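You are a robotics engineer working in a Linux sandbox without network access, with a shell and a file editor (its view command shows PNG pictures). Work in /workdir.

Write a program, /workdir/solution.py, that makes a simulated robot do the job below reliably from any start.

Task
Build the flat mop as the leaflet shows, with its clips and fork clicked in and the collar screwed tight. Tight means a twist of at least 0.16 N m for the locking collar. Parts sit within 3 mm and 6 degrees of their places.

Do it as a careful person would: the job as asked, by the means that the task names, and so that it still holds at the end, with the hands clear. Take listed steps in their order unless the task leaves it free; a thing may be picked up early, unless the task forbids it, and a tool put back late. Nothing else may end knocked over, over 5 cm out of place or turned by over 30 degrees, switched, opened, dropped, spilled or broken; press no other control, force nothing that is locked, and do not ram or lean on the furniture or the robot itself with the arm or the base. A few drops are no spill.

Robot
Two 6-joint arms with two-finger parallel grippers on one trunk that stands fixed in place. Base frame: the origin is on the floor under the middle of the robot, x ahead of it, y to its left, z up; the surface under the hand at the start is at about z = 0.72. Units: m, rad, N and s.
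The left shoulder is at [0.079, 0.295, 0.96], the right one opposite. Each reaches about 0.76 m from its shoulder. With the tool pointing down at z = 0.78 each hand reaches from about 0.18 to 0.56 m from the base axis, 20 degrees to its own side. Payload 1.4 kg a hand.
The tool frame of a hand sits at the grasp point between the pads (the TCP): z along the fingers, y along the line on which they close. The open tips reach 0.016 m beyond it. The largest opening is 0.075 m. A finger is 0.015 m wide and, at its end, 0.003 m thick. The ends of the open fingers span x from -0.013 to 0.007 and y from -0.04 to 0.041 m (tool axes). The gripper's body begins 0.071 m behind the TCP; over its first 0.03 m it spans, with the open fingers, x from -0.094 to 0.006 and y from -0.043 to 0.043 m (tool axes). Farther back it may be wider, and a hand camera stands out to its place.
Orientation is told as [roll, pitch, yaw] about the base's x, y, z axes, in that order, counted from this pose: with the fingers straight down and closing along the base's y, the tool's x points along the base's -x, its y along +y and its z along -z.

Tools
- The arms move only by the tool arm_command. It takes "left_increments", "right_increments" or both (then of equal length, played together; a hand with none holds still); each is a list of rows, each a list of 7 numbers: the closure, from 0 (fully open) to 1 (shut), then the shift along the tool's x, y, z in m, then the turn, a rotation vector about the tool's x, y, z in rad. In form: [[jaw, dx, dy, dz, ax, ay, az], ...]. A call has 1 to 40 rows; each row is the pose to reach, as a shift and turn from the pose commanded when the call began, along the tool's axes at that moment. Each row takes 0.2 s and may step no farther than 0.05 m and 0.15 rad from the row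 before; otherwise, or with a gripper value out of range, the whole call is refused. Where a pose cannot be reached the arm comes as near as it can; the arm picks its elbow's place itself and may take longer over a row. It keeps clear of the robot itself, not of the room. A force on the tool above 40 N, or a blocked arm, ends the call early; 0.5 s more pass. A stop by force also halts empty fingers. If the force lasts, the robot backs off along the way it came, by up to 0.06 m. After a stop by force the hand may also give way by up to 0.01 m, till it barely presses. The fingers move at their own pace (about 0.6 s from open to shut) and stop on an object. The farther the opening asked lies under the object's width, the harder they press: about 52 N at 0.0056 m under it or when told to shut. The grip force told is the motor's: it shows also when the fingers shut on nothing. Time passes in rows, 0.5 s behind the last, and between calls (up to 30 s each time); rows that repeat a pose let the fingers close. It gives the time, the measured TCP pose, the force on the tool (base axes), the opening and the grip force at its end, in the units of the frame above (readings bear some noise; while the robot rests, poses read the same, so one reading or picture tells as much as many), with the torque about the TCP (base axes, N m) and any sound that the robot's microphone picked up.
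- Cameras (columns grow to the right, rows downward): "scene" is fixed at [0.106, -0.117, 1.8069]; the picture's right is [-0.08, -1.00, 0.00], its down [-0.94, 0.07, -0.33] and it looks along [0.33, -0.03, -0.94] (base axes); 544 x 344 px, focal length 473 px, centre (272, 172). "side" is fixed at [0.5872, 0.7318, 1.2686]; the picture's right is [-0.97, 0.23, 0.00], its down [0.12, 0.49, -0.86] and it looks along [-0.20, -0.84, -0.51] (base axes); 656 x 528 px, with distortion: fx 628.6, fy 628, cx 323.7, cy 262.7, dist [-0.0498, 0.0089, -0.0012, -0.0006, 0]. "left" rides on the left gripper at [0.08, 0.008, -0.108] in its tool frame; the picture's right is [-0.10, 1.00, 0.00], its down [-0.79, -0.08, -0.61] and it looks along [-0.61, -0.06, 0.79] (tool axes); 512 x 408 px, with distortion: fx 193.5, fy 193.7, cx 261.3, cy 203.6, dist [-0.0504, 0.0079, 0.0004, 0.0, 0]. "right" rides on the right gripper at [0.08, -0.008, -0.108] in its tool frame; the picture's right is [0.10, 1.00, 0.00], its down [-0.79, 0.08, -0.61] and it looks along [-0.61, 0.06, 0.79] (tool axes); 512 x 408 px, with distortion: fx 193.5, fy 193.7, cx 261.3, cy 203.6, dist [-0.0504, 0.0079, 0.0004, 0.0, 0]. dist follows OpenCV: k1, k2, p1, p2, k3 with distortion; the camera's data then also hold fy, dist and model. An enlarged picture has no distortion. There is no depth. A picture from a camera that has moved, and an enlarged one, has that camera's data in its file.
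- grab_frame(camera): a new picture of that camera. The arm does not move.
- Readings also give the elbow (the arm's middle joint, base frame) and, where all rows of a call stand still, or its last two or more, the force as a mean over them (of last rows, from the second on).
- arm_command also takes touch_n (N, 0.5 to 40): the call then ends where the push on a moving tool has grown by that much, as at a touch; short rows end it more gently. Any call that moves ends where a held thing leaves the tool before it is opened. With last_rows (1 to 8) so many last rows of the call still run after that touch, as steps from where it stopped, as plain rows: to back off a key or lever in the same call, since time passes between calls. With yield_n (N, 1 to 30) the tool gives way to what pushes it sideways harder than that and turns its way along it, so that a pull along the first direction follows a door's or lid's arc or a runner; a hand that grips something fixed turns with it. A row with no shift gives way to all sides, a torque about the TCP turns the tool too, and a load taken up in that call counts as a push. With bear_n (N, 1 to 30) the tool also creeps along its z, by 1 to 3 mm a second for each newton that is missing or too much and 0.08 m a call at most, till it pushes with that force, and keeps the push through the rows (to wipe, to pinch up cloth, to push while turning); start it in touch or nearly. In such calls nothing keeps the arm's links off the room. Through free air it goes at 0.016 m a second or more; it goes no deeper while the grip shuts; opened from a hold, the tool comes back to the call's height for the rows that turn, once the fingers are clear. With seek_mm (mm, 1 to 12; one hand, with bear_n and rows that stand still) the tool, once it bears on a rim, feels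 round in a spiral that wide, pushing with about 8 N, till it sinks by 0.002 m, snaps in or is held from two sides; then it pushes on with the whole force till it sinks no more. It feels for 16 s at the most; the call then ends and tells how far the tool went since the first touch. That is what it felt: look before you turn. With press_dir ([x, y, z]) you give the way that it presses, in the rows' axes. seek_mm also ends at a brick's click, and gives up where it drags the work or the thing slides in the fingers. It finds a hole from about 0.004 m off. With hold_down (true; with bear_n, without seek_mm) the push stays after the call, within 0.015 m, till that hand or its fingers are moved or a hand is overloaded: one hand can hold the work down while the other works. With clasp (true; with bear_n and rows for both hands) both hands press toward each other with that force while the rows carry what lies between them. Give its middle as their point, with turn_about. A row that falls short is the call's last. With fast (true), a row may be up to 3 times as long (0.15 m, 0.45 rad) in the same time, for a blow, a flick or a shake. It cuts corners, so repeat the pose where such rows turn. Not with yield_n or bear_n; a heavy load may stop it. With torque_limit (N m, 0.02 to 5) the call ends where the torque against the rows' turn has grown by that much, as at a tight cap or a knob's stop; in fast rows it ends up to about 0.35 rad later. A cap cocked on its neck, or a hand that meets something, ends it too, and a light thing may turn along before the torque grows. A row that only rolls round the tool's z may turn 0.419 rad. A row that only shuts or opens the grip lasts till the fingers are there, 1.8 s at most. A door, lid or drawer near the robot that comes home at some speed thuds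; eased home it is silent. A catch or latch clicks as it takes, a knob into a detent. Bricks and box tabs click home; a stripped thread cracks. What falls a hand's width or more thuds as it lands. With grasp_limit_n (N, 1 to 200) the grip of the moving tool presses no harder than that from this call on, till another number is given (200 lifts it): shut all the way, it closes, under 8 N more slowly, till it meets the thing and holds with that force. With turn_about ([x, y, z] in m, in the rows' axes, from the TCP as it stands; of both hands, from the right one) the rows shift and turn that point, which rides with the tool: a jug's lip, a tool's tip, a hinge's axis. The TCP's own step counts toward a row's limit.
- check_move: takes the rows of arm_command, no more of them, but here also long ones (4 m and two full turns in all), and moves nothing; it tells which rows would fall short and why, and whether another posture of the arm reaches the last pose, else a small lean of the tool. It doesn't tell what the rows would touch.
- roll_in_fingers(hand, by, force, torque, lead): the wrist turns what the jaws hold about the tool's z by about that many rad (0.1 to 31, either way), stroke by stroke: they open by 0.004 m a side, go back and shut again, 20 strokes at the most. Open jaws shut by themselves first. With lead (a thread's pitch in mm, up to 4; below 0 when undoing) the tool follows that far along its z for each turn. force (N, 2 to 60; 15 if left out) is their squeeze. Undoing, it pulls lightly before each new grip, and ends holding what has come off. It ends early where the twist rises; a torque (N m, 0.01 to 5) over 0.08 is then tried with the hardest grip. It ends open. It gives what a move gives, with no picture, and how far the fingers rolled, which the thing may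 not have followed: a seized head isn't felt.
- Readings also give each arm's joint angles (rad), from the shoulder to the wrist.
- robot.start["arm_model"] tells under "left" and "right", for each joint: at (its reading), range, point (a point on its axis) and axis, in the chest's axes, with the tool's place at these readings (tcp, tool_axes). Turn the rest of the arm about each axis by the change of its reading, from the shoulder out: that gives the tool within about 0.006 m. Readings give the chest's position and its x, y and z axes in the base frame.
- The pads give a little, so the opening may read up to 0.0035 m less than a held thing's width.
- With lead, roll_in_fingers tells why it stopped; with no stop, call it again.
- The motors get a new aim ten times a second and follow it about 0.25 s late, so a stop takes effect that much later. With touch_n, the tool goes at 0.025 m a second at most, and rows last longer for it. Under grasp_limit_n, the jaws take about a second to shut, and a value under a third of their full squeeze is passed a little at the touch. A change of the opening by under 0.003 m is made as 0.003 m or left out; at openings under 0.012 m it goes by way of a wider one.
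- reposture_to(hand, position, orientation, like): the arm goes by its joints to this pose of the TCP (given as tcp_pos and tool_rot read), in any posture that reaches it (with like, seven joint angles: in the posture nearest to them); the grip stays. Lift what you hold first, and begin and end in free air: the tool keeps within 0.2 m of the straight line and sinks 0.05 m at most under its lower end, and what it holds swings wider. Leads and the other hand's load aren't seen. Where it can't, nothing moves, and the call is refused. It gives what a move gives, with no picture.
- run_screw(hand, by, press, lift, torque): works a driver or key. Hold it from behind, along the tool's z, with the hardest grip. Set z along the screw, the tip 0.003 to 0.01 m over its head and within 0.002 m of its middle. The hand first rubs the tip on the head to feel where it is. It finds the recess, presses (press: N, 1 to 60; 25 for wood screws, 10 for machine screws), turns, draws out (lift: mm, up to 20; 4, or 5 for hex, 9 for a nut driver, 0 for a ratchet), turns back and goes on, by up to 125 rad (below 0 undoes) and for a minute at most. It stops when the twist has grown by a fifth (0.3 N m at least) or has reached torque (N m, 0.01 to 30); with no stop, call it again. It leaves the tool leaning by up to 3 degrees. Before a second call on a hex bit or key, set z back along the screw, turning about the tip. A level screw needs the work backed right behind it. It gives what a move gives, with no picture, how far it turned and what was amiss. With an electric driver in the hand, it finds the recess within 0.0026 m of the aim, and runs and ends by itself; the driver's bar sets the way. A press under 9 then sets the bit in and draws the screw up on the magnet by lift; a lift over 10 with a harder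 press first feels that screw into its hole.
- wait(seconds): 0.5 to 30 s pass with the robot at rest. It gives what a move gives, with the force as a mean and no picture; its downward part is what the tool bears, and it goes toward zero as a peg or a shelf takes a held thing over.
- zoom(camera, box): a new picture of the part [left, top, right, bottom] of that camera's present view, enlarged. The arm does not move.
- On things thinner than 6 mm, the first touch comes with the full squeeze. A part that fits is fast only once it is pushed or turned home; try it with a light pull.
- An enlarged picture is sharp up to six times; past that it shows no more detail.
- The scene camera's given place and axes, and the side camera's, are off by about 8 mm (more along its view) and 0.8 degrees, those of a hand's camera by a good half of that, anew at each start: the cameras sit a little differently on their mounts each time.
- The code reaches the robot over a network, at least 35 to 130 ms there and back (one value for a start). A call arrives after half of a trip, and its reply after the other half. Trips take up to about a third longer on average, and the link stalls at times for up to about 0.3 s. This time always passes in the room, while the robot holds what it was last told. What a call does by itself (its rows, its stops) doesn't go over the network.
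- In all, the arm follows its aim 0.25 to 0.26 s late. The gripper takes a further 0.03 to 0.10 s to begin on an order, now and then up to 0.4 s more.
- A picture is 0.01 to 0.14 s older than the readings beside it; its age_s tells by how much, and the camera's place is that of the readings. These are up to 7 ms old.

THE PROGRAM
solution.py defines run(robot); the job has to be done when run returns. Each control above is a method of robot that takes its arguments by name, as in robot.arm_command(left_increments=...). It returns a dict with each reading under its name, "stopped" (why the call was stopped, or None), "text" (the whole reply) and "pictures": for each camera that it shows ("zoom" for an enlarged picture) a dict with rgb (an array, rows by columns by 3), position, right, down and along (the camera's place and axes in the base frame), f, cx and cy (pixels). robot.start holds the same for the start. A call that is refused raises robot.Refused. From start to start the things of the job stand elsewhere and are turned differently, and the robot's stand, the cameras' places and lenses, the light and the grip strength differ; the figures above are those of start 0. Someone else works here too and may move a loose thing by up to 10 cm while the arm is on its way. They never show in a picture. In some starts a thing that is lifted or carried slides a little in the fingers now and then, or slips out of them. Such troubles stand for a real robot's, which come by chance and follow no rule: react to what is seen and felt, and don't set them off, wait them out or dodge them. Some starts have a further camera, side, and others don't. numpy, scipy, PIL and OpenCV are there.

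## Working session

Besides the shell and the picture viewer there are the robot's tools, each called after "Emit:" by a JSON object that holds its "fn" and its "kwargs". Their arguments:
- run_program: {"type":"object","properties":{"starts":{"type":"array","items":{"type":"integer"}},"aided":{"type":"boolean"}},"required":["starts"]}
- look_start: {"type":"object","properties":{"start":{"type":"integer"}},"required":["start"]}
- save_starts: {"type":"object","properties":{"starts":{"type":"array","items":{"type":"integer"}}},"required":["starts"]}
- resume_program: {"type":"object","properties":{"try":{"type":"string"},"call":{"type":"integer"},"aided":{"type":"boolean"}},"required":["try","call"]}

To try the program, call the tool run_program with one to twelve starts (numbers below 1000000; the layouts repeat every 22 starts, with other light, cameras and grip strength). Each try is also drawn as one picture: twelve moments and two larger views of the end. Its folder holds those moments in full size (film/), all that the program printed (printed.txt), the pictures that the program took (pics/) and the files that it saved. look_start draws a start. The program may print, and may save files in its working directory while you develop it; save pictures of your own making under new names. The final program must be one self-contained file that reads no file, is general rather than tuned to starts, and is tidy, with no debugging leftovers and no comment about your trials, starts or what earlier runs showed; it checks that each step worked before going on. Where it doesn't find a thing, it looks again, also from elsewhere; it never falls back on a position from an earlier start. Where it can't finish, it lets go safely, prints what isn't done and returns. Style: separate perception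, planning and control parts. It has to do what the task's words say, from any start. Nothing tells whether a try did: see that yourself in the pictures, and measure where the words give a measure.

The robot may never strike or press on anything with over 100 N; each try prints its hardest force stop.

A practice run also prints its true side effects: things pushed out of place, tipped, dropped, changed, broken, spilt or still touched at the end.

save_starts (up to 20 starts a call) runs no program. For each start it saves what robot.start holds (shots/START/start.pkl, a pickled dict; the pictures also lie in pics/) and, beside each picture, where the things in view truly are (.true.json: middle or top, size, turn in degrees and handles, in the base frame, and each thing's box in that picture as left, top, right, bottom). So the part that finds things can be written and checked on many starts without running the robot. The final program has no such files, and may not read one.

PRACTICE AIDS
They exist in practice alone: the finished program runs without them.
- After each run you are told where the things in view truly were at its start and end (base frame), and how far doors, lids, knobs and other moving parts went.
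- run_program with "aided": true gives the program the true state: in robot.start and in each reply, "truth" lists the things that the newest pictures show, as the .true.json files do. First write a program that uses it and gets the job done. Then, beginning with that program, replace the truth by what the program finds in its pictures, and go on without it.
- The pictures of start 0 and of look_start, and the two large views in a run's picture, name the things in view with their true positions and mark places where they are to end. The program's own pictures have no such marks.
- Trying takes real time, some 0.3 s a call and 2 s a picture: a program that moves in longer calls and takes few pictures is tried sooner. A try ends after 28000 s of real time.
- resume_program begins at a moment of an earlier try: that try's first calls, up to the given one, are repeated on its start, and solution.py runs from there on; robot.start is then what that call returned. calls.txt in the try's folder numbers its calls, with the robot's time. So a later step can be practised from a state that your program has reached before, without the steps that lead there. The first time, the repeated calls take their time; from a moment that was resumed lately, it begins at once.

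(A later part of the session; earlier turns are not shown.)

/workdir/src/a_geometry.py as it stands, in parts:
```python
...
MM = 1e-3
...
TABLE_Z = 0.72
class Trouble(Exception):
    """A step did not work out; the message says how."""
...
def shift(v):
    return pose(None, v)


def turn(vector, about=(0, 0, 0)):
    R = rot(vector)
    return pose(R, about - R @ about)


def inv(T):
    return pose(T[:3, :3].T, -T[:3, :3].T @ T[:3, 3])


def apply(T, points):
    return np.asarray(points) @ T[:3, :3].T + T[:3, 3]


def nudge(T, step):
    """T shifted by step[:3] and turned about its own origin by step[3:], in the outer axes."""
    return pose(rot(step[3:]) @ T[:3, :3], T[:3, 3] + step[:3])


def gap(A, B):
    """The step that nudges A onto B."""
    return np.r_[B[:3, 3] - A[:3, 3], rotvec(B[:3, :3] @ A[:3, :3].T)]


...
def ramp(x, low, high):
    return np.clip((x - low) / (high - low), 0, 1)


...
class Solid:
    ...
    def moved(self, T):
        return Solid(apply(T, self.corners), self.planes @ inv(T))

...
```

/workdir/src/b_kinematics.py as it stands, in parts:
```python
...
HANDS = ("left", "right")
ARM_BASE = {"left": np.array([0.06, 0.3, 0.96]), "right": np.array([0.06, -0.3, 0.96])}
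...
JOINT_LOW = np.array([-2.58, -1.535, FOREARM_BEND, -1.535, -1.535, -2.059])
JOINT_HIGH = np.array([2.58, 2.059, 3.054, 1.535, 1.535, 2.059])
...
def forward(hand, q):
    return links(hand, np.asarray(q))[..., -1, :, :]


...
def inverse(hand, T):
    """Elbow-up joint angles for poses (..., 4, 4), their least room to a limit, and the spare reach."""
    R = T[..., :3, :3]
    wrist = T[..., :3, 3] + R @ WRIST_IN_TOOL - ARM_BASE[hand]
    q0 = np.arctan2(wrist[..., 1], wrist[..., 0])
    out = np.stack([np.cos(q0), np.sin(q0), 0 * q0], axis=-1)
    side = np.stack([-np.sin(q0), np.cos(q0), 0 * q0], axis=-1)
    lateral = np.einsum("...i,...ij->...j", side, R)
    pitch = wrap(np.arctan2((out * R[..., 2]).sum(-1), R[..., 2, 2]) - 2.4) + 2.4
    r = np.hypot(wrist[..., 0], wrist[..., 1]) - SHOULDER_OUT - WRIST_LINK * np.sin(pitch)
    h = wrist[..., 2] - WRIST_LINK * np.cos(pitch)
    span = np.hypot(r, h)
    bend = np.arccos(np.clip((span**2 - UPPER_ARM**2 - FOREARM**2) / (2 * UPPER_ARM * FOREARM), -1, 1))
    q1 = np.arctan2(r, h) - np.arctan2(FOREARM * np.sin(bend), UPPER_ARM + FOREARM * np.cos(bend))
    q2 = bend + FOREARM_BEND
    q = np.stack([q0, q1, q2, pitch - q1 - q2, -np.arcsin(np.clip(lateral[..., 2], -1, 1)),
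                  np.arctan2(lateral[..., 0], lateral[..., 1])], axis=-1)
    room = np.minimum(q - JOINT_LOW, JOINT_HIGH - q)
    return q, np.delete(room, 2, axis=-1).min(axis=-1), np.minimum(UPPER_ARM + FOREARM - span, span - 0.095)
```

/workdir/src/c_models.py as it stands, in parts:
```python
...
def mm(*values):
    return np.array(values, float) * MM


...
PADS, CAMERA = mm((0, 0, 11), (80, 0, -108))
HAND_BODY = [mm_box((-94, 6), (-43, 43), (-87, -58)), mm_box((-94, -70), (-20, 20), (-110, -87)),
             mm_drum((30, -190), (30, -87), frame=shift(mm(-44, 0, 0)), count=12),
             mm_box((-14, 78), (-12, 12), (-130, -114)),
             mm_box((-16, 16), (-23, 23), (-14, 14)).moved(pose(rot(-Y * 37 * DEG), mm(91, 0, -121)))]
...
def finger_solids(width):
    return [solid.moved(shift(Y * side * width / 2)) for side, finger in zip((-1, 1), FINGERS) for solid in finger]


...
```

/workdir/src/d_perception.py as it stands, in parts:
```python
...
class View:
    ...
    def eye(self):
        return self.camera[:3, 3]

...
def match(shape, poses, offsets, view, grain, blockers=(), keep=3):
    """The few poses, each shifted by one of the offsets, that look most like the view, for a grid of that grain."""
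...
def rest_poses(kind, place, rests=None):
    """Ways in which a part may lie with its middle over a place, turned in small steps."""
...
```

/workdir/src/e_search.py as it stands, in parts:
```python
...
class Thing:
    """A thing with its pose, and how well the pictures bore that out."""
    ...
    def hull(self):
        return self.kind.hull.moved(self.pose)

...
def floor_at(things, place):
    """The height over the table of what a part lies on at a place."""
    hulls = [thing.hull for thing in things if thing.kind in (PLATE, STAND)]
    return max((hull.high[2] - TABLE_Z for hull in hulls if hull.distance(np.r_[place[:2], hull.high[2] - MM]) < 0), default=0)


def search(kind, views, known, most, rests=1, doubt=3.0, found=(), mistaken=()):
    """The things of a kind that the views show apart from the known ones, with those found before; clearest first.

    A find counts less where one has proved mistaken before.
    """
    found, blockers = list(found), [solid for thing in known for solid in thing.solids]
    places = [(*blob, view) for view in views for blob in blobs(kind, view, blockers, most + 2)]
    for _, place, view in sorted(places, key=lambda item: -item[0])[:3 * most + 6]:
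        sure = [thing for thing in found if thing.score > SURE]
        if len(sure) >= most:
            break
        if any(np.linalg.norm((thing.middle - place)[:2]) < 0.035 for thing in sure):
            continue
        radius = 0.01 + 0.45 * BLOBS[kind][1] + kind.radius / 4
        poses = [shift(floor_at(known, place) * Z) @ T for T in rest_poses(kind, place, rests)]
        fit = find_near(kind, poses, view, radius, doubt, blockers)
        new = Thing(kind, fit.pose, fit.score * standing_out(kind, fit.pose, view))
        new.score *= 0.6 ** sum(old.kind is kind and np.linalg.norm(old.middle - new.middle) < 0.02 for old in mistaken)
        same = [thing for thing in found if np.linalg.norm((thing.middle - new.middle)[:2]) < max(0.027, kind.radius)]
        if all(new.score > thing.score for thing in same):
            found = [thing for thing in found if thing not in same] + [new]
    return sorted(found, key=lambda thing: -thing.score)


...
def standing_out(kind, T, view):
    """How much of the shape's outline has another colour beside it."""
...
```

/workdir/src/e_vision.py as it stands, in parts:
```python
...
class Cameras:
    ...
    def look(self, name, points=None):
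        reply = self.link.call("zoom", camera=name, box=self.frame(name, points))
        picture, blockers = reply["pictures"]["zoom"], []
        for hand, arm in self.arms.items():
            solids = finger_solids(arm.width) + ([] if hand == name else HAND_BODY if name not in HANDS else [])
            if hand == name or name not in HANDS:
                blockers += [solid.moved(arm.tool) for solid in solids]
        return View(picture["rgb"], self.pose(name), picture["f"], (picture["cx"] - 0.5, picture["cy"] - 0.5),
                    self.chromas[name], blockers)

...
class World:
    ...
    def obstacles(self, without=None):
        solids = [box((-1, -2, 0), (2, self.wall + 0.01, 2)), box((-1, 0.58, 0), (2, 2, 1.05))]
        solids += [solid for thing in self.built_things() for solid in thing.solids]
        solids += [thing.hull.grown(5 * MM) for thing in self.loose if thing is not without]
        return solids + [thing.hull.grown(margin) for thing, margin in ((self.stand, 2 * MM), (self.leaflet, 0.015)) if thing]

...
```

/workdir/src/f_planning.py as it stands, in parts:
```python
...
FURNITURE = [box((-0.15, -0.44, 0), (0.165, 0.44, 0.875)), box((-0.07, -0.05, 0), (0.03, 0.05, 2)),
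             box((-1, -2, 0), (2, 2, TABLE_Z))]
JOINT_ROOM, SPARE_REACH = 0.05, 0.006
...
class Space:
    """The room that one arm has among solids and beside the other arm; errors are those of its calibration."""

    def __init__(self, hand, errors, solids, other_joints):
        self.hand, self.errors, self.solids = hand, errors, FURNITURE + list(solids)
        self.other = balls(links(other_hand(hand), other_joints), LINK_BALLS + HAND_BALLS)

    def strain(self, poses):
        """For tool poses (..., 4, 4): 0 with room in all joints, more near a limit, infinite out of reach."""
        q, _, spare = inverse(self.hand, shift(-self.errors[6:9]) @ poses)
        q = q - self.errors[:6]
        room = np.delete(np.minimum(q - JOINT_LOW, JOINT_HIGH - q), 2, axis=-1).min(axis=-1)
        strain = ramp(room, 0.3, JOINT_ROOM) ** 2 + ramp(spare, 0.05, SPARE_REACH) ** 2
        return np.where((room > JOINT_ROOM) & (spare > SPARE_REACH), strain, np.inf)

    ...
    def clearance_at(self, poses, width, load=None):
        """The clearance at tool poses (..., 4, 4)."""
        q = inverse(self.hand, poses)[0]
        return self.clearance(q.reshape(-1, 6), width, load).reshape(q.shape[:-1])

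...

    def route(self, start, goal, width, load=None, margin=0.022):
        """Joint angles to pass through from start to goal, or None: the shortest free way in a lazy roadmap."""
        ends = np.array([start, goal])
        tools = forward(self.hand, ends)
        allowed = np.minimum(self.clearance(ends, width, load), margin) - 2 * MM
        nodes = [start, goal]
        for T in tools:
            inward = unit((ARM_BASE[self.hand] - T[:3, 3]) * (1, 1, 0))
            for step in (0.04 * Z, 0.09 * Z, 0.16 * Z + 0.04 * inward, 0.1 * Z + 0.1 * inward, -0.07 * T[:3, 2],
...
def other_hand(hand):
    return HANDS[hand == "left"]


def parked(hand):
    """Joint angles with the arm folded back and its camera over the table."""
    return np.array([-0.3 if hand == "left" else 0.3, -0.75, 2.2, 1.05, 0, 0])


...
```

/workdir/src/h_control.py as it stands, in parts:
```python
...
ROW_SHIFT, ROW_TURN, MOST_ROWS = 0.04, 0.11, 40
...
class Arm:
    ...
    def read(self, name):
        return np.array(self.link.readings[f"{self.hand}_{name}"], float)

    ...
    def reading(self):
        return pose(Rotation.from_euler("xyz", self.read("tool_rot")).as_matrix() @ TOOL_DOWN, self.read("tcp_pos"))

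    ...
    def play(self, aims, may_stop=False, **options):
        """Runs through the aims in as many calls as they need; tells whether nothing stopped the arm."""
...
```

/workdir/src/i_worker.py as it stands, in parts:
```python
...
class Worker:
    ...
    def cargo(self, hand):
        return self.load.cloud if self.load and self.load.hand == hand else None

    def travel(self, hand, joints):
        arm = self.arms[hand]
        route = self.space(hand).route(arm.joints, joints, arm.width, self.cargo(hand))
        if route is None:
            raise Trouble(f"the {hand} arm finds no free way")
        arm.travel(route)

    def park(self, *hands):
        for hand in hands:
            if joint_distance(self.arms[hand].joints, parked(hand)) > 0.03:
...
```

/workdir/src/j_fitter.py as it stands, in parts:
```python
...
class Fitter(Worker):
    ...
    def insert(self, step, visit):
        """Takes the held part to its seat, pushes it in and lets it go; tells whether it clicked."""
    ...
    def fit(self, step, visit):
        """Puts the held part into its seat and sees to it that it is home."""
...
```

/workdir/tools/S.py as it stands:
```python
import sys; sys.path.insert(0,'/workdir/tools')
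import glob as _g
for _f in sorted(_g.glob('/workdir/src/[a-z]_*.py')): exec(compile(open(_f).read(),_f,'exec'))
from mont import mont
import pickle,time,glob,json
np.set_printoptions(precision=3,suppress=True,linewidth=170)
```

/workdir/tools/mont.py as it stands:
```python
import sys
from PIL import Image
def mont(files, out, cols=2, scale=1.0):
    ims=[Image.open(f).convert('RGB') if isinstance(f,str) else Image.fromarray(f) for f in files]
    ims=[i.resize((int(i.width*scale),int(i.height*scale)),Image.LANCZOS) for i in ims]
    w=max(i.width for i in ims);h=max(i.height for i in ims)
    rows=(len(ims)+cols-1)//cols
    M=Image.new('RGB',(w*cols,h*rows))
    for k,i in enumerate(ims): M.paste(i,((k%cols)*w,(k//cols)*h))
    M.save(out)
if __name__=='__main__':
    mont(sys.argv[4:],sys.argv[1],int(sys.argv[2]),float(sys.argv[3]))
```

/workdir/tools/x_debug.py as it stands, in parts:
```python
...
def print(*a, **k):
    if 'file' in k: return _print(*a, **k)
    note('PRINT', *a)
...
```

```bash
cd /workdir && cat src/k_screw.py src/l_main.py tools/x_debug.py tools/D.py tools/tr.sh tools/lg.sh tools/p1.py
```

```text
# =============================================================================
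# Control: screwing the collar tight
# =============================================================================

SCREW_PRESS, TWIST_RISING, TWIST_AIM, MOST_TURNS = 5.0, 0.09, 0.225, 6


class Screwing:
    """Strokes of one hand round the tube. The first is made in the air, to learn what the aims must lead by.

    The torque read during the free strokes is the joints' friction; what comes on top of it is the collar's twist.
    """

    def __init__(self, worker):
        self.worker, self.world = worker, worker.world
        self.collar = COLLAR_SEAT @ shift(5 * MM * Z)
        hand, self.orbit = plan_orbit(self.world, self.world.plate @ self.collar)
        self.arm, self.leads, self.friction = worker.arms[hand], [], []
        self.approach = None

    def sight(self):
        """The tool's poses along the stroke, after a look at the plate."""
        self.world.calibration.loosen_plate(2 * MM)
        return sight_plate(self.worker.cameras, self.world, self.arm.hand, 0.01) @ self.collar @ self.orbit

    def rehearse(self):
        arm, tools = self.arm, self.world.plate @ self.collar @ self.orbit
        self.worker.park(other_hand(arm.hand))
        arm.open_to(COLLAR_WIDTH + FINGER_GAP + 8 * MM)
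        self.worker.go(arm.hand, tools[0] @ shift(-0.04 * Z))
        tools = self.sight()
        arm.slide(tools[0], 0.006)
        self.approach = Approach(arm, tools[0], tools[1, :3, 3] - tools[0, :3, 3])
        self.approach.settle(tools[0], 1 * MM)
        self.leads = [self.approach.leads[-1]]
        for tool in tools[1:]:
            aim = arm.posture(tool) + np.mean(self.leads[-2:], axis=0)
            arm.play([forward(arm.hand, aim)] * 3)
            self.leads.append(aim - arm.posture())
        sight_plate(self.worker.cameras, self.world, arm.hand, 0.01)
        self.turn_back(tools)

    def turn_back(self, tools):
        self.arm.follow([self.arm.posture(tool) for tool in (*tools[::-4], tools[0])])

    def stroke(self):
        """Grips the collar, turns it as far as the hand can and lets it go; gives the last twist felt."""
        arm, tools = self.arm, self.sight()
        self.approach.settle(tools[0], 0.8 * MM)
        centre, marks = apply(tools[0], PADS), np.arange(len(tools))
        aims = np.array([q + lead + give(arm.hand, q, centre, -SCREW_PRESS * Z)
                         for q, lead in zip(map(arm.posture, tools), self.leads)])
        friction = np.convolve(np.pad(np.mean(self.friction, axis=0), 2, "edge"), np.ones(5) / 5, "valid") if self.friction else None
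        arm.heard, torques, twists, at = [], [], [0.0], 0.0
        try:
            arm.open_to(0)
            if abs(arm.width + 1.5 * MM - COLLAR_WIDTH) > 3 * MM:
                raise Trouble("the fingers missed the collar")
            arm.follow([aims[0]], 0.3)
            while at < marks[-1] - 0.01 and np.mean(twists[-3:]) < TWIST_AIM and not arm.heard:
                at = min(at + (1 / 3 if max(twists[-2:]) > TWIST_RISING or at < 0.9 else 1), marks[-1])
                arm.play([forward(arm.hand, [np.interp(at, marks, column) for column in aims.T])] * 4)
                lever = np.cross(arm.tool[:3, 3] - centre, arm.read("wrist_force"))
                torques.append((at, arm.read("torque")[2] + lever[2]))
                twists.append(0.0 if friction is None else torques[-1][1] - np.interp(at, marks, friction))
                _turned(self, at, torques[-1][1], twists[-1], centre)
            if arm.heard and not arm.clicked():
                arm.relax()
                self.worker.bear(arm, PADS, (8, 14, 18))
        finally:
            arm.relax()
            arm.open_to(COLLAR_WIDTH + FINGER_GAP)
        if max(np.convolve(twists, np.ones(3) / 3)) < TWIST_RISING:
            self.friction.append(np.interp(marks, *np.transpose(torques)))
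        self.turn_back(tools[:int(at) + 1])
        return max(np.mean(twists[-3:]), TWIST_AIM * bool(arm.heard))

    def run(self):
        """Turns the collar till it is tight."""
        self.rehearse()
        try:
            for _ in range(int(MOST_TURNS * 60 / (len(self.orbit) - 1)) + 1):
                if self.stroke() >= TWIST_AIM:
                    return
            raise Trouble("the collar does not get tight")
        finally:
            self.arm.slide(self.arm.tool @ shift(-0.045 * Z), 0.006)
def note(*a): pass
# =============================================================================
# Control: the whole job
# =============================================================================

ATTEMPTS = 8


class Builder(Fitter):
    """Works through the leaflet's steps, and takes up again what went wrong."""

    def missing(self):
        """The kinds of the parts that should lie loose."""
        return [step.kind for step in STEPS[len(self.world.built) + bool(self.load):]]

    def choose(self, step):
        """The loose part to take next for a step, and the visit that takes it."""
        things = [thing for thing in self.world.loose if thing.kind is step.kind]
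        if not things:
            raise Trouble(f"no {step.kind.name} is in sight")
        for thing in sorted(things, key=lambda thing: -thing.score):
            with suppress(Trouble):
                return plan_pick(self.world, step, thing), thing
        raise Trouble(f"no hand can take the {step.kind.name}")

    def work(self, step):
        """Brings a part to its seat, with as many new grips as that needs."""
        for _ in range(10):
            if self.load is None and not self.pick(*self.choose(step)):
                continue
            visit = plan_place(self.world, step, self.load)
            if visit.station.seat is not None:
                checkpoint(self, "holding")
                return self.fit(step, visit)
            self.put_down(visit)
        raise Trouble(f"the {step.kind.name} does not get to its seat")

    def recover(self):
        """Looks at everything anew; a part that gives trouble twice is put down, to be taken afresh."""
        if not self.holds():
            self.load = None
        self.survey(self.missing(), None)
        if self.load:
            self.load.troubles += 1
            if self.load.troubles > 1:
                self.put_down(plan_aside(self.world, self.load))

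    def persist(self, task, done=lambda: False):
        for attempt in range(ATTEMPTS):
            try:
                if attempt:
                    self.recover()
                return done() or task()
            except Trouble as trouble:
                print(f"Trying again: {trouble}.")
                note("TROUBLE", trouble)
                checkpoint(self, "trouble")
        raise Trouble("too much went wrong")

    def build(self):
        if not self.world.loose and not self.world.built:
            self.wake()
            self.persist(lambda: self.survey(self.missing()))
        while len(self.world.built) < len(STEPS):
            count = len(self.world.built)
            checkpoint(self, f"step {count}")
            self.persist(lambda: self.work(STEPS[count]), lambda: len(self.world.built) > count)
        checkpoint(self, "screw")
        self.persist(lambda: Screwing(self).run())
        self.park(*HANDS)


def run(robot):
    Builder(robot).build()
import pickle, time, os, sys, traceback, json
np.set_printoptions(precision=2, suppress=True, linewidth=200)
_LOG = open('log.txt', 'w'); _N = [0]; _W = [None]; _TRUTH = {}; _FITS = []
def note(*a):
    print('[%d %.0fs]' % (_N[0], time.process_time()), *[('%.3f' % x if isinstance(x, float) else x) for x in a], file=_LOG, flush=True)
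_call = Link.call
def _logged(self, name, **kw):
    _N[0] += 1
    r = _call(self, name, **kw)
    for t in r.get('truth', []):
        if 'size' in t: _TRUTH.setdefault(t['name'], []).append((_N[0], t))
    if name != 'zoom':
        h = 'left' if 'left_increments' in kw else 'right'
        opts = {k: v for k, v in kw.items() if 'increments' not in k}
        txt = r['text']; lines = [l for l in txt.split('\n') if not l.startswith(('left', 'right', 'time', 'chest', 'head', 'stops so'))]
        rows = kw.get(h + '_increments', [])
        if opts or r['stopped'] or len(rows) == 1 or lines:
            note('  cmd', h, len(rows), {k: (np.round(v, 2) if isinstance(v, list) else v) for k, v in opts.items()}, 'F', np.array(r[h + '_wrist_force']), 'T', np.array(r[h + '_torque']), 'w %.1f' % (r[h + '_gripper_width'] * 1000), '|', ' / '.join(lines)[:400])
    return r
Link.call = _logged
KN={'mop plate':PLATE,'cloth clip':CLIP,'swivel fork':FORK,'handle socket':SOCKET,'pivot pin':PIN,'handle tube':TUBE,'locking collar':COLLAR,'handle stand':STAND}
def _truth(kind, middle):
    name = [n for n, k in KN.items() if k is kind]
    ts = _TRUTH.get(name[0], []) if name else []
    if not ts: return ''
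    ts = [t for n, t in ts if n >= ts[-1][0] - (8 if kind is CLIP else 0)]
    t = min(ts[::-1], key=lambda t: np.linalg.norm(t['centre'] - middle))
    return 'err %s true %s yaw %s tilt %s' % (((middle - t['centre']) * 1000).round(1), t['centre'], t['yaw'], t['tilt'])
def _save(view, shape, T, txt, blockers=()):
    im = ((np.clip(view.image, 0, 255) / 255) ** 0.65 * 255).astype(np.uint8)
    e = visible_edges(shape, T, view, blockers)
    for p, w in zip(e.uv, e.weight): cv2.circle(im, (int(round(p[0])), int(round(p[1]))), 1, (0, 255, 0) if w == 1 else (255, 0, 255), -1)
    cv2.putText(im, txt, (4, 22), 0, 0.7, (255, 255, 0), 2)
    cv2.imwrite('fit_%03d_%s.jpg' % (_N[0], txt.split()[0]), im[..., ::-1])
def _plain(x):
    if isinstance(x, View): return dict(_view=cv2.imencode('.png', x.rgb)[1], camera=x.camera, f=x.f, centre=x.centre, chroma=x.table_chroma, blockers=_plain(x.blockers))
    if isinstance(x, Solid): return dict(_solid=x.corners.astype(np.float32), planes=x.planes.astype(np.float32))
    if isinstance(x, (list, tuple)): return [_plain(y) for y in x]
    return x
_vinit = View.__init__
def _vkeep(self, rgb, *a, **k): _vinit(self, rgb, *a, **k); self.rgb = rgb
View.__init__ = _vkeep
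def _record(tag, **k):
    os.makedirs('rec', exist_ok=True); pickle.dump({n: _plain(v) for n, v in k.items()}, open('rec/%03d_%s.pkl' % (_N[0], tag), 'wb'))
_fit = fit_edges
def fit_edges(shape, T, views, *a, **k):
    f = _fit(shape, T, views, *a, **k); _FITS.append((f, shape, views)); del _FITS[:-40]; return f
def _wrap(name, last=False):
    inner = globals()[name]
    def outer(*a, **k):
        del _FITS[:]
        res = None
        try:
            res = inner(*a, **k); return res
        finally:
            if _FITS:
                f, shape, views = _FITS[-1] if last else max(_FITS, key=lambda x: x[0].score)
                if name == 'sight_load':
                    _record('load', view=a[0], tool=a[1], kind=a[2].kind.name, pose=a[2].pose, gripped=a[2].gripped, width=a[2].width, blockers=a[3], result=res and res.pose, truth=_truth(a[2].kind, apply(a[1] @ a[2].pose, a[2].kind.middle)))
                    if res is not None: f = min((x[0] for x in _FITS), key=lambda f: np.abs(inv(a[1]) @ f.pose @ shift(-PADS) @ a[2].gripped - res.pose).max())
                if name == 'sight_thing':
                    _record('thing', view=views[0], kind=a[3].kind.name, pose=a[3].pose, result=f.pose, blockers=a[1].blockers(a[3]), truth=_truth(a[3].kind, apply(f.pose, a[3].kind.middle)))
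                    if res is not None: f = res
                txt = '%s %.2f %.2f n%d' % (name.split('_')[1], f.support, f.colour, f.count)
                _save(views[-1], shape, f.pose, txt)
                extra = ''
                if name == 'sight_thing': extra = a[3].kind.name + ' ' + _truth(a[3].kind, apply(f.pose, a[3].kind.middle)) + ' yaw %.1f' % np.degrees(heading(f.pose[:3, 0]))
                if name == 'sight_tube': extra = gap(a[1], f.pose)[3:] / DEG; _record('tube', view=a[0], foot=a[1], blockers=a[2])
                if name == 'fit_plate': extra = _truth(PLATE, apply(f.pose, PLATE.middle)) + ' yaw %.1f' % np.degrees(heading(f.pose[:3, 0]))
                if name == 'sight_load': extra = gap(a[1] @ shift(PADS), f.pose); extra = str(np.r_[extra[:3] @ a[1][:3, :3] * 1000, extra[3:] @ a[1][:3, :3] / DEG]) + ' ' + _truth(a[2].kind, apply(f.pose @ shift(-PADS) @ a[2].gripped, a[2].kind.middle))
                note(' ', txt, extra)
    globals()[name] = outer
_wrap('sight_thing'); _wrap('sight_tube'); _wrap('fit_plate'); _wrap('sight_load'); _wrap('find_plate'); _wrap('fit_fingertips')
_first = Transfer.first_visit
def _first_logged(self, *a):
    v = _first(self, *a)
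    note('plan', ','.join(u.hand[0] + '%d' % (np.degrees(np.arccos(-u.tool[2, 2].clip(-1, 1))) * np.sign(-u.tool[2, 0])) for u in self.chain), 'cost', float(self.total), 'at', v.tool[:3, 3])
    return v
Transfer.first_visit = _first_logged
_survey = Worker.survey
def _survey_logged(self, *a, **k):
    try: return _survey(self, *a, **k)
    finally:
        for t in self.world.loose + [self.world.stand, self.world.leaflet]:
            if t: note('  found', t.kind.name, t.score, t.middle, _truth(t.kind, t.middle))
        note('  wall', self.world.wall)
Worker.survey = _survey_logged
_KINDS = [PLATE, LEAFLET, STAND, CLIP, FORK, SOCKET, PIN, TUBE, COLLAR]
def checkpoint(w, tag):
    wd = w.world; th = lambda t: t and (_KINDS.index(t.kind), t.pose, t.score)
    seats = [s for st in STEPS for s in st.seats]
    d = dict(n=_N[0], state=wd.calibration.state, spread=wd.calibration.spread, built=[(_KINDS.index(k), [i for i, s in enumerate(seats) if s is T][0]) for k, T in wd.built],
             loose=[th(t) for t in wd.loose], stand=th(wd.stand), leaflet=th(wd.leaflet), bare=wd.bare, wall=wd.wall, mounts=w.cameras.mounts, chromas=w.cameras.chromas,
             lenses={k: dict(v, rgb=np.zeros(v['rgb'].shape, bool)) for k, v in w.cameras.lenses.items()}, closure={h: a.closure for h, a in w.arms.items()}, aim={h: a.aim for h, a in w.arms.items()},
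             load=w.load and (w.load.hand, _KINDS.index(w.load.kind), w.load.width, w.load.pose, w.load.gripped))
    import gzip; pickle.dump(d, gzip.open('ck_%03d.pkl' % _N[0], 'wb')); note('CHECKPOINT', tag)
def restore(robot, path):
    import gzip; d = pickle.load(gzip.open(path)); robot.start['pictures'] = d['lenses']; w = globals().get('Builder', Fitter)(robot); wd = w.world; _N[0] = d['n']
    th = lambda t: t and Thing(_KINDS[t[0]], t[1], t[2]); seats = [s for st in STEPS for s in st.seats]
    wd.calibration.state, wd.calibration.spread = d['state'], d['spread']; wd.built = [(_KINDS[k], seats[i]) for k, i in d['built']]
    wd.loose = [th(t) for t in d['loose']]; wd.stand, wd.leaflet, wd.bare, wd.wall = th(d['stand']), th(d['leaflet']), d['bare'], d['wall']
    w.cameras.mounts, w.cameras.chromas = d['mounts'], d['chromas']
    for h, a in w.arms.items(): a.closure = d['closure'][h]; a.aim = d.get('aim', {}).get(h, a.aim)
    if d['load']: w.load = Load(d['load'][0], _KINDS[d['load'][1]], *d['load'][2:])
    return w
def guarded(f):
    def run(robot):
        try: f(robot)
        except Exception as e:
            note(traceback.format_exc()[-1500:]); _print('ended:', repr(e)[:150])
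        note('END')
    return run

def _seated(view, step, T, fit, others):
    _save(view, step.kind.shape, fit.pose, 'seated %.2f' % fit.score, others); _record('seated', view=view, kind=step.kind.name, T=T, result=fit.pose, blockers=others)
    note("SEATED", step.kind.name, gap(np.eye(4), inv(T) @ fit.pose) * np.r_[[1000] * 3, [1 / DEG] * 3], fit.score, _truth(step.kind, apply(T, step.kind.middle)))
def _turned(s, at, torque, twist, centre):
    d = {KN.get(t['name']): t for t in s.arm.link.readings.get('truth', [])}
    note('  t %.1f %.3f tw %.3f' % (at, torque, twist), 'F', s.arm.push, 'off', (apply(s.arm.tool, PADS) - centre) * 1000, ' '.join('%s %s' % (k.name[:2], d[k]['yaw']) for k in (COLLAR, SOCKET, FORK, PLATE) if k in d), d[COLLAR]['centre'][2] if COLLAR in d else '')
_print = print
def print(*a, **k):
    if 'file' in k: return _print(*a, **k)
    note('PRINT', *a)
_search = search
def search(kind, views, *a, **k):
    r = _search(kind, views, *a, **k); note('  search', kind.name, np.array([t.score for t in r])); return r
_tiles = Cameras.tiles
def _tiles_logged(self, name):
    v = _tiles(self, name); _record('tiles', views=v, name=name); return v
Cameras.tiles = _tiles_logged
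from S import *
import os
def load(run): return pickle.load(open(run+'/log.pkl','rb'))
RUNS=sorted(glob.glob('/workdir/runs/009_*')+glob.glob('/workdir/runs/010_*'))
G=lambda a,g=0.65:((np.asarray(a)/255.)**g*255).astype(np.uint8)
KN={'mop plate':PLATE,'cloth clip':CLIP,'swivel fork':FORK,'handle socket':SOCKET,'pivot pin':PIN,'handle tube':TUBE,'locking collar':COLLAR,'handle stand':STAND}
BY={k.name:k for k in KN.values()}
def campose(c): return pose(Rotation.from_matrix(np.c_[c['right'],c['down'],c['along']]).as_matrix(),c['position'])
def tpose(t):
    k=KN[t['name']]; R=rot(Z*t['yaw']*DEG)@(rot(X*np.pi/2) if t['tilt']>45 else np.eye(3)); return pose(R,t['centre']-R@k.middle)
def things(log): return [(KN[t['name']],tpose(t)) for l in log if l['tag']=='things' for t in l['things'] if t['name'] in KN]
def tchroma(log,cam):
    c=[l for l in log if l['tag']=='wide' and l['cam']==cam][0]['pic']; v=View(c['rgb'],campose(c),c['f'],(c['cx']-.5,c['cy']-.5),(0,0))
    uv=v.project(disc(0.2,0.01)+[0.45,-0.1,0.72]); uv=uv[v.shows(uv)]; a,b=chroma(sample(v.image,uv)); return np.median(a),np.median(b)
def mkview(log,l,cam=None):
    c=l['pic']; h=l['cam']; bl=[s.moved(l['read'][h]) for s in finger_solids(l['width'][h])] if h in HANDS else []
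    v=View(c['rgb'],campose(c),c['f'],(c['cx']-.5,c['cy']-.5),tchroma(log,h),bl); v.rgb=c['rgb']
    if cam is not None:
        D=cam@inv(v.camera); v.camera=cam; v.blockers=[s.moved(D) for s in v.blockers]
    return v
def overlay(v,shape,T,txt='',blockers=(),im=None,g=0.65):
    im=G(np.clip(v.image,0,255),g).copy() if im is None else im; e=visible_edges(shape,T,v,blockers)
    for p,w in zip(e.uv,e.weight): cv2.circle(im,(int(round(p[0])),int(round(p[1]))),1,(0,255,0) if w==1 else (255,0,255),-1)
    cv2.putText(im,txt,(4,24),0,0.8,(255,255,0),2); return im
def calibrated(r,log):
    pl=pickle.load(open('/tmp/plates.pkl','rb')); c=Calibration(); P=[T for k,T in things(log) if k is PLATE][0]; c.state[-3:]=P[0,3],P[1,3],heading(P[:3,0]); c.spread[-3:,-3:]=np.diag([4e-4,4e-4,.006])**2
    for i,l in enumerate(log):
        if l['tag']=='plate':
            h=l['cam']; rd=l['read'][h]; c.update(h,rd,Fit(c.tool(h,rd)@inv(rd)@pl[r,i][0],pl[r,i][1],1,1,99))
    return c
def calview(log,l,c):
    h=l['cam']; return mkview(log,l,c.tool(h,l['read'][h])@inv(l['read'][h])@campose(l['pic'])) if h in HANDS else mkview(log,l)
def _rich(x):
    if isinstance(x,dict) and '_view' in x:
        rgb=cv2.imdecode(x['_view'],1); v=View(rgb,x['camera'],x['f'],x['centre'],x['chroma'],_rich(x['blockers'])); v.rgb=rgb; return v
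    if isinstance(x,dict) and '_solid' in x: return Solid(x['_solid'].astype(float),x['planes'].astype(float))
    if isinstance(x,list): return [_rich(y) for y in x]
    return x
class Rec:
    def __init__(s,f):
        s.__dict__.update({k:_rich(v) for k,v in pickle.load(open(f,'rb')).items()}); s.file=f
        if isinstance(getattr(s,'kind',0),str): s.kind=BY[s.kind]
def recs(pat,kind=None):
    out=[]
    for f in sorted(glob.glob('/workdir/runs/'+pat)):
        if kind is None or pickle.load(open(f,'rb')).get('kind')==kind: out.append(Rec(f))
    return out
def big(v,shape,T,scale=2,g=0.55,txt=''):
    im=cv2.resize(G(v.rgb,g),None,fx=scale,fy=scale,interpolation=cv2.INTER_CUBIC); e=visible_edges(shape,T,v)
    for p,w in zip((e.uv+.5)*scale-.5,e.weight): cv2.circle(im,(int(round(p[0])),int(round(p[1]))),1,(0,255,0) if w==1 else (0,0,255),-1)
    uv=v.project(apply(T,shape.corners))*scale; lo=np.maximum(uv.min(0)-25,0).astype(int); hi=(uv.max(0)+25).astype(int)
    im=im[lo[1]:hi[1],lo[0]:hi[0]].copy(); cv2.putText(im,txt,(4,18),0,0.55,(255,255,0),2); return im
def sheet(ims,cols,path='/workdir/view/a.png'):
    h=max(i.shape[0] for i in ims); w=max(i.shape[1] for i in ims); rows=-(-len(ims)//cols); S=np.zeros((h*rows,w*cols,3),np.uint8)
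    for k,i in enumerate(ims): S[k//cols*h:k//cols*h+i.shape[0],k%cols*w:k%cols*w+i.shape[1]]=i
    cv2.imwrite(path,S[...,::-1])
_KINDS=[PLATE,LEAFLET,STAND,CLIP,FORK,SOCKET,PIN,TUBE,COLLAR]
def ckworld(path):
    import gzip; d=pickle.load(gzip.open('/workdir/runs/'+path)); c=Calibration(); w=World(c); c.state,c.spread=d['state'],d['spread']
    th=lambda t:t and Thing(_KINDS[t[0]],t[1],t[2]); seats=[s for st in STEPS for s in st.seats]
    w.built=[(_KINDS[k],seats[i]) for k,i in d['built']]; w.loose=[th(t) for t in d['loose']]; w.stand,w.leaflet,w.bare,w.wall=th(d['stand']),th(d['leaflet']),d['bare'],d['wall']
    w.d=d; w.load=d['load'] and Load(d['load'][0],_KINDS[d['load'][1]],*d['load'][2:]); return w
#!/bin/bash
# troubles per run
for d in /workdir/runs/$1_*; do echo "== $(basename $d) $(grep -c 'CHECKPOINT step' $d/log.txt) steps; $(tail -1 $d/log.txt)"; grep "TROUBLE\|Error" $d/log.txt | sed 's/ [0-9]*s\] TROUBLE/]/' | cut -c1-130 | awk '{k=$0; sub(/^\[[0-9]*\] /,"",k); if (k!=p) printf "%s%s", (NR>1?"\n":""), $0; else printf " +"; p=k} END {print ""}' | head -${2:-8}; done
#!/bin/bash
# log lines of run $1 from call $2 to $3 (pattern to drop: $4)
awk -v a=$2 -v b=$3 '{n=$1; gsub(/\[/,"",n); if ($1 ~ /^\[/) c=n+0; if (c>=a && c<=b) print}' /workdir/runs/$1/log.txt | sed "s,head pan.*1.042.,,; s,. stops so far: [0-9]*. the hardest at [0-9]* N,," | grep -v "${4:-settle\|cmd .*| $\|CHECKPOINT\|PRINT}" | sed 's/ [0-9]*s\]/]/; s/  */ /g; s/\[ /[/g; s/ \]/]/g' | cut -c1-${5:-175}
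from D import *
import sys
def world_from(n):
    th=[]
    for f in glob.glob(f'/workdir/shots/{n}/pics/*.true.json'):
        for t in json.load(open(f))['things']:
            if t['name'] in KN and not any(np.allclose(t['centre'],u['centre']) and t['name']==u['name'] for u in th): th.append(t)
    c=Calibration(); w=World(c)
    for t in th:
        k=KN[t['name']]; T=tpose(t)
        if k is PIN: T=turn(Z*np.pi,t['centre'])@T
        if k is PLATE: c.loosen_plate(0,T)
        elif k is STAND: w.stand=Thing(k,T)
        else: w.loose.append(Thing(k,T))
    w.bare=(GRID[...,0]>0.2)&(GRID[...,0]<0.63)&(GRID[...,1]>-0.55)&(GRID[...,1]<0.25); w.wall=-0.7
    return w
if __name__=='__main__':
  for n in map(int,sys.argv[1:]):
    w=world_from(n); o=[]; t0=time.time()
    if not w.stand: print(n,'no stand'); continue
    for st in STEPS:
        ths=[t for t in w.loose if t.kind is st.kind]
        if not ths: w.built.append((st.kind,w.free_seats(st)[0])); o.append('?'); continue
        th=ths[0]; lift = STAND_HEIGHT + 0.01 if th.kind is TUBE else 0.03
        S=[Station(th.pose,lift*Z)]+seat_stations(w,st)+relay_stations(w,st.kind,th)
        tr=Transfer(st.kind,S,spaces_for(w,th),st.kind.grasps)
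        try:
            tr.first_visit(); seat=tr.chain[-1].station.seat
            o.append(st.kind.name[:2]+':'+','.join(v.hand[0]+'%d'%(np.degrees(np.arccos(-v.tool[2,2].clip(-1,1)))*np.sign(-v.tool[2,0])) for v in tr.chain))
        except Trouble: o.append(st.kind.name.upper()); seat=w.free_seats(st)[0]
        w.loose.remove(th); w.built.append((st.kind,seat))
    print(n,'%.0fs'%(time.time()-t0),*o,flush=True)
```

```bash
cd /workdir && grep -h -A4 "IN socket" runs/02*/log.txt | grep "IN socket\|LACK" | cut -c1-110 | head -30; grep -h "wall" runs/025*/log.txt | sort | uniq -c | awk '{print $NF}' | sort | uniq -c; ls shots | tr '\n' ' '; nproc; tools/py - <<'E' 2>&1 | tail -5
from D import *
for h in HANDS: print(forward(h,parked(h))[:3,3], apply(forward(h,parked(h)),CAMERA))
E
```

```text
[273 48s] IN socket entered 12.096 of 12.000 [ 0.8 -0.6 -0.4]
[274 48s] LACK -0.432 [-0.5  0.4 -0.2]
[275 48s] LACK -1.495 [ 0.7 -0.5 -4.9] []
[286 35s] IN socket entered 11.681 of 12.000 [ 0.4 -0.5 -1. ]
[287 35s] LACK -1.362 [-0.1 -0.4 -1.5]
[288 35s] LACK -1.897 [ 0.5 -0.  -6.6] []
[318 44s] IN socket entered 12.406 of 12.000 [-0.5  0.5 -0.1]
[319 44s] LACK 0.573 [-0.5  0.1 -0.8]
[320 44s] LACK -0.329 [-1.  -0.7 -5.1] []
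[328 42s] IN socket entered 7.604 of 12.000 [ 1.  -0.5 -1.7]
[329 42s] LACK 4.750 [ 1.2  0.9 -8.5]
[330 42s] LACK 4.750 [ 1.9  0.8 -5. ] []
     12 -0.360
      8 -0.363
      8 -0.627
      8 -0.630
      8 -0.669
     14 -0.732
0 1 10 11 12 13 14 15 16 17 18 19 2 3 4 5 6 7 8 9 2
[0.236 0.245 1.023] [0.113 0.283 1.062]
[ 0.236 -0.245  1.023] [ 0.113 -0.283  1.062]
```

```bash
cd /workdir && cp -r src src_bak_025 && grep -n "inverse(.*)\[[12]\]\|, _, spare\|calibration.reading\|line_rows\|\.errors" src/*.py tools/x_debug.py | cut -c1-170
```

```text
src/e_calibration.py:32:        errors = self.errors(hand, state)
src/f_planning.py:28:        self.hand, self.errors, self.solids = hand, errors, FURNITURE + list(solids)
src/f_planning.py:33:        q, _, spare = inverse(self.hand, shift(-self.errors[6:9]) @ poses)
src/f_planning.py:34:        q = q - self.errors[:6]
src/f_planning.py:63:        return inverse(self.hand, tool)[2] > 0 and self.clearance_at(tool, width) > -2 * MM
src/f_planning.py:75:                if inverse(self.hand, shift(step) @ T)[2] > 0:
src/g_transfer.py:132:    return [Space(hand, world.calibration.errors(hand), world.obstacles(without), parked(other_hand(hand)))
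src/h_control.py:24:def line_rows(start, goal, step=0.012):
src/h_control.py:66:        return inverse(self.hand, self.reading if tool is None else self.calibration.reading(self.hand, tool))[0]
src/h_control.py:97:        aims = [nudge(self.calibration.reading(self.hand, T), lead) for T in line_rows(self.tool, tool, step)]
src/i_worker.py:16:        return Space(hand, self.world.calibration.errors(hand), self.world.obstacles() + self.unknown,
```

```bash
cd /workdir && cat > tools/ed.py <<'E'
import re
def sub(f, old, new, n=1):
    p='/workdir/src/'+f+'.py' if '/' not in f else '/workdir/'+f; s=open(p).read()
    assert s.count(old)>=1, ('missing', f, old[:70])
    assert n!=1 or s.count(old)==1, ('ambiguous', f, old[:70])
    open(p,'w').write(s.replace(old,new))
def define(f, name, new, indent=0):
    """replace a def/class (with its body) by new text"""
    p='/workdir/src/'+f+'.py' if '/' not in f else '/workdir/'+f; L=open(p).read().split('\n'); pre=' '*indent
    idx=[i for i,l in enumerate(L) if re.match(pre+r'(def|class) '+name+r'\b',l)]
    assert len(idx)==1,(f,name,idx)
    i=idx[0]; j=i+1
    while j<len(L) and (not L[j].strip() or L[j].startswith(pre+' ')): j+=1
    while not L[j-1].strip(): j-=1
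    if not new.strip():
        while j<len(L) and not L[j].strip(): j+=1
        L[i:j]=[]
    else: L[i:j]=new.strip('\n').split('\n')
    open(p,'w').write('\n'.join(L))
E
cat > /tmp/e1.py <<'E'
import sys; sys.path.insert(0,'/workdir/tools')
from ed import *
sub('b_kinematics','''for poses (..., 4, 4), their least room to a limit, and the spare reach."""''','''for poses (..., 4, 4), and the spare reach."""''')
sub('b_kinematics','''    room = np.minimum(q - JOINT_LOW, JOINT_HIGH - q)
    return q, np.delete(room, 2, axis=-1).min(axis=-1), np.minimum(''','''    return q, np.minimum(''')
define('e_calibration','tool','''
    def ends(self, hand, state=None):
        """The errors of an arm's base and of its flange, as poses."""
        errors = self.errors(hand, state)
        return shift(errors[6:9]) @ turn(np.r_[errors[9:11], 0], ARM_BASE[hand]), nudge(np.eye(4), errors[11:])

    def tool(self, hand, reading, state=None):
        """The tool's true pose at a reading."""
        base, flange = self.ends(hand, state)
        return base @ forward(hand, inverse(hand, reading)[0] + self.errors(hand, state)[:6]) @ flange
''',4)
define('e_calibration','reading','''
    def posture(self, hand, tools):
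        """The joint readings at which the tool truly has these poses (..., 4, 4), and the spare reach."""
        base, flange = self.ends(hand)
        q, spare = inverse(hand, inv(base) @ tools @ inv(flange))
        return q - self.errors(hand)[:6], spare
''',4)
sub('f_planning','''beside the other arm; errors are those of its calibration."""

    def __init__(self, hand, errors, solids, other_joints):
        self.hand, self.errors, self.solids = hand, errors, FURNITURE''','''beside the other arm."""

    def __init__(self, hand, calibration, solids, other_joints):
        self.hand, self.calibration, self.solids = hand, calibration, FURNITURE''')
sub('f_planning','''        q, _, spare = inverse(self.hand, shift(-self.errors[6:9]) @ poses)
        q = q - self.errors[:6]
''','''        q, spare = self.calibration.posture(self.hand, poses)
''')
sub('f_planning','''ramp(spare, 0.05, SPARE_REACH) ** 2
''','''ramp(spare, 0.05, SPARE_REACH) ** 2 + 5 * ramp(spare, 0.028, SPARE_REACH) ** 2
''')
sub('f_planning','''inverse(self.hand, tool)[2] > 0 and self.clearance_at(tool, width) > -2 * MM''','''self.calibration.posture(self.hand, tool)[1] > 0 and self.clearance_at(tool, width) > -3 * MM''')
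sub('f_planning','''if inverse(self.hand, shift(step) @ T)[2] > 0:
                    nodes.append(inverse(self.hand, shift(step) @ T)[0])''','''q, spare = inverse(self.hand, shift(step) @ T)
                nodes += [q] if spare > 0 else []''')
sub('f_planning','load=None, margin=0.022):','load, margin):')
sub('g_transfer','Space(hand, world.calibration.errors(hand), world.obstacles(without), parked(other_hand(hand)))\n            for hand in HANDS]','Space(hand, world.calibration, world.obstacles(without), parked(other_hand(hand))) for hand in HANDS]')
sub('i_worker','''Space(hand, self.world.calibration.errors(hand), self.world.obstacles() + self.unknown,
                     self.arms''','''Space(hand, self.world.calibration, self.world.obstacles() + self.unknown, self.arms''')
define('i_worker','travel','''
    def travel(self, hand, joints):
        arm, space = self.arms[hand], self.space(hand)
        for margin in mm(22, 13, 7):
            route = space.route(arm.joints, joints, arm.width, self.cargo(hand), margin)
            if route is not None:
                return arm.travel(route)
        raise Trouble(f"the {hand} arm finds no free way")
''',4)
define('h_control','line_rows','')
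sub('h_control','''        return inverse(self.hand, self.reading if tool is None else self.calibration.reading(self.hand, tool))[0]''','''        return (inverse(self.hand, self.reading) if tool is None else self.calibration.posture(self.hand, tool))[0]''')
define('h_control','slide','''
    def slide(self, tool, step=0.012):
        """Goes straight to a pose, keeping the lead that the joints' aims have now."""
        start, q = self.tool, self.posture()
        lead, way = inverse(self.hand, self.aim)[0] - q, gap(start, tool)
        count = int(max(np.linalg.norm(way[:3]) / step, np.linalg.norm(way[3:]) / (0.6 * ROW_TURN),
                        np.abs(self.posture(tool) - q).max() / (8 * step))) + 1
        aims = [forward(self.hand, self.posture(nudge(start, way * (k + 1) / count)) + lead) for k in range(count)]
        self.play(aims + aims[-1:] * 2)
''',4)
sub('e_vision','''            solids = finger_solids(arm.width) + ([] if hand == name else HAND_BODY if name not in HANDS else [])
            if hand == name or name not in HANDS:
                blockers += [solid.moved(arm.tool) for solid in solids]''','''            if hand == name or name not in HANDS:
                solids = finger_solids(arm.width) + (HAND_BODY[:1] if hand == name else HAND_BODY)
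                blockers += [solid.moved(arm.tool) for solid in solids]''')
sub('e_search','''        new = Thing(kind, fit.pose, fit.score * standing_out(kind, fit.pose, view))
''','''        new = Thing(kind, grounded(kind, fit.pose, view, floor), fit.score * standing_out(kind, fit.pose, view))
''')
sub('e_search','''        poses = [shift(floor_at(known, place) * Z) @ T for T in rest_poses(kind, place, rests)]
''','''        floor = floor_at(known, place)
        poses = [shift(floor * Z) @ T for T in rest_poses(kind, place, rests)]
''')
sub('e_search','''def search(kind''','''def grounded(kind, T, view, floor):
    """The pose moved along the line of sight till the thing lies on a floor that far over the table."""
    ray = apply(T, kind.middle) - view.eye
    drop = TABLE_Z + floor - apply(T, kind.hull.corners)[:, 2].min()
    return shift(ray * drop / min(ray[2], -0.3 * np.linalg.norm(ray))) @ T


def search(kind''')
E
python /tmp/e1.py && sed -i 's/Space(hand, *world.calibration.errors(hand)/Space(hand, world.calibration/' tools/*.py && cat tools/S.py tools/py tools/p2.py | head -40
```

```text
import sys; sys.path.insert(0,'/workdir/tools')
import glob as _g
for _f in sorted(_g.glob('/workdir/src/[a-z]_*.py')): exec(compile(open(_f).read(),_f,'exec'))
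from mont import mont
import pickle,time,glob,json
np.set_printoptions(precision=3,suppress=True,linewidth=170)
#!/bin/bash
OMP_NUM_THREADS=1 OPENBLAS_NUM_THREADS=1 PYTHONPATH=$PYTHONPATH:/workdir/tools exec python "$@"
import sys,time
from p1 import *
for n in range(20):
    w=world_from(n); w.loose=[]
    for st in STEPS[:8]: w.built.append((st.kind,w.free_seats(st)[0]))
    t=time.time()
    try:
        collar=w.plate@COLLAR_SEAT@shift(0.008*Z)
        h,L=plan_orbit(w,collar); T=collar@L
        print(n,h,(len(L)-1)*6,'tilt %.0f'%(np.degrees(np.arccos(-T[0,2,2]))*np.sign(-T[0,2,0])),'yaw',np.degrees([heading(T[0,:3,2]),heading(T[-1,:3,2])]).round(),w.plate[:2,3].round(2),'%.1fs'%(time.time()-t),end=' | ')
    except Trouble as e: print(n,e,end=' | ')
    w.built=w.built[:7]; out=[]
    for seat in PIN_SEATS:
        w.built[-1]=(PIN,seat)
        try: v=plan_press(w,STEPS[6],seat); out.append(v.hand[0]+'%.0f'%(np.degrees(np.arccos(-v.tool[2,2]))))
        except Trouble: out.append('-')
    print(out)
```

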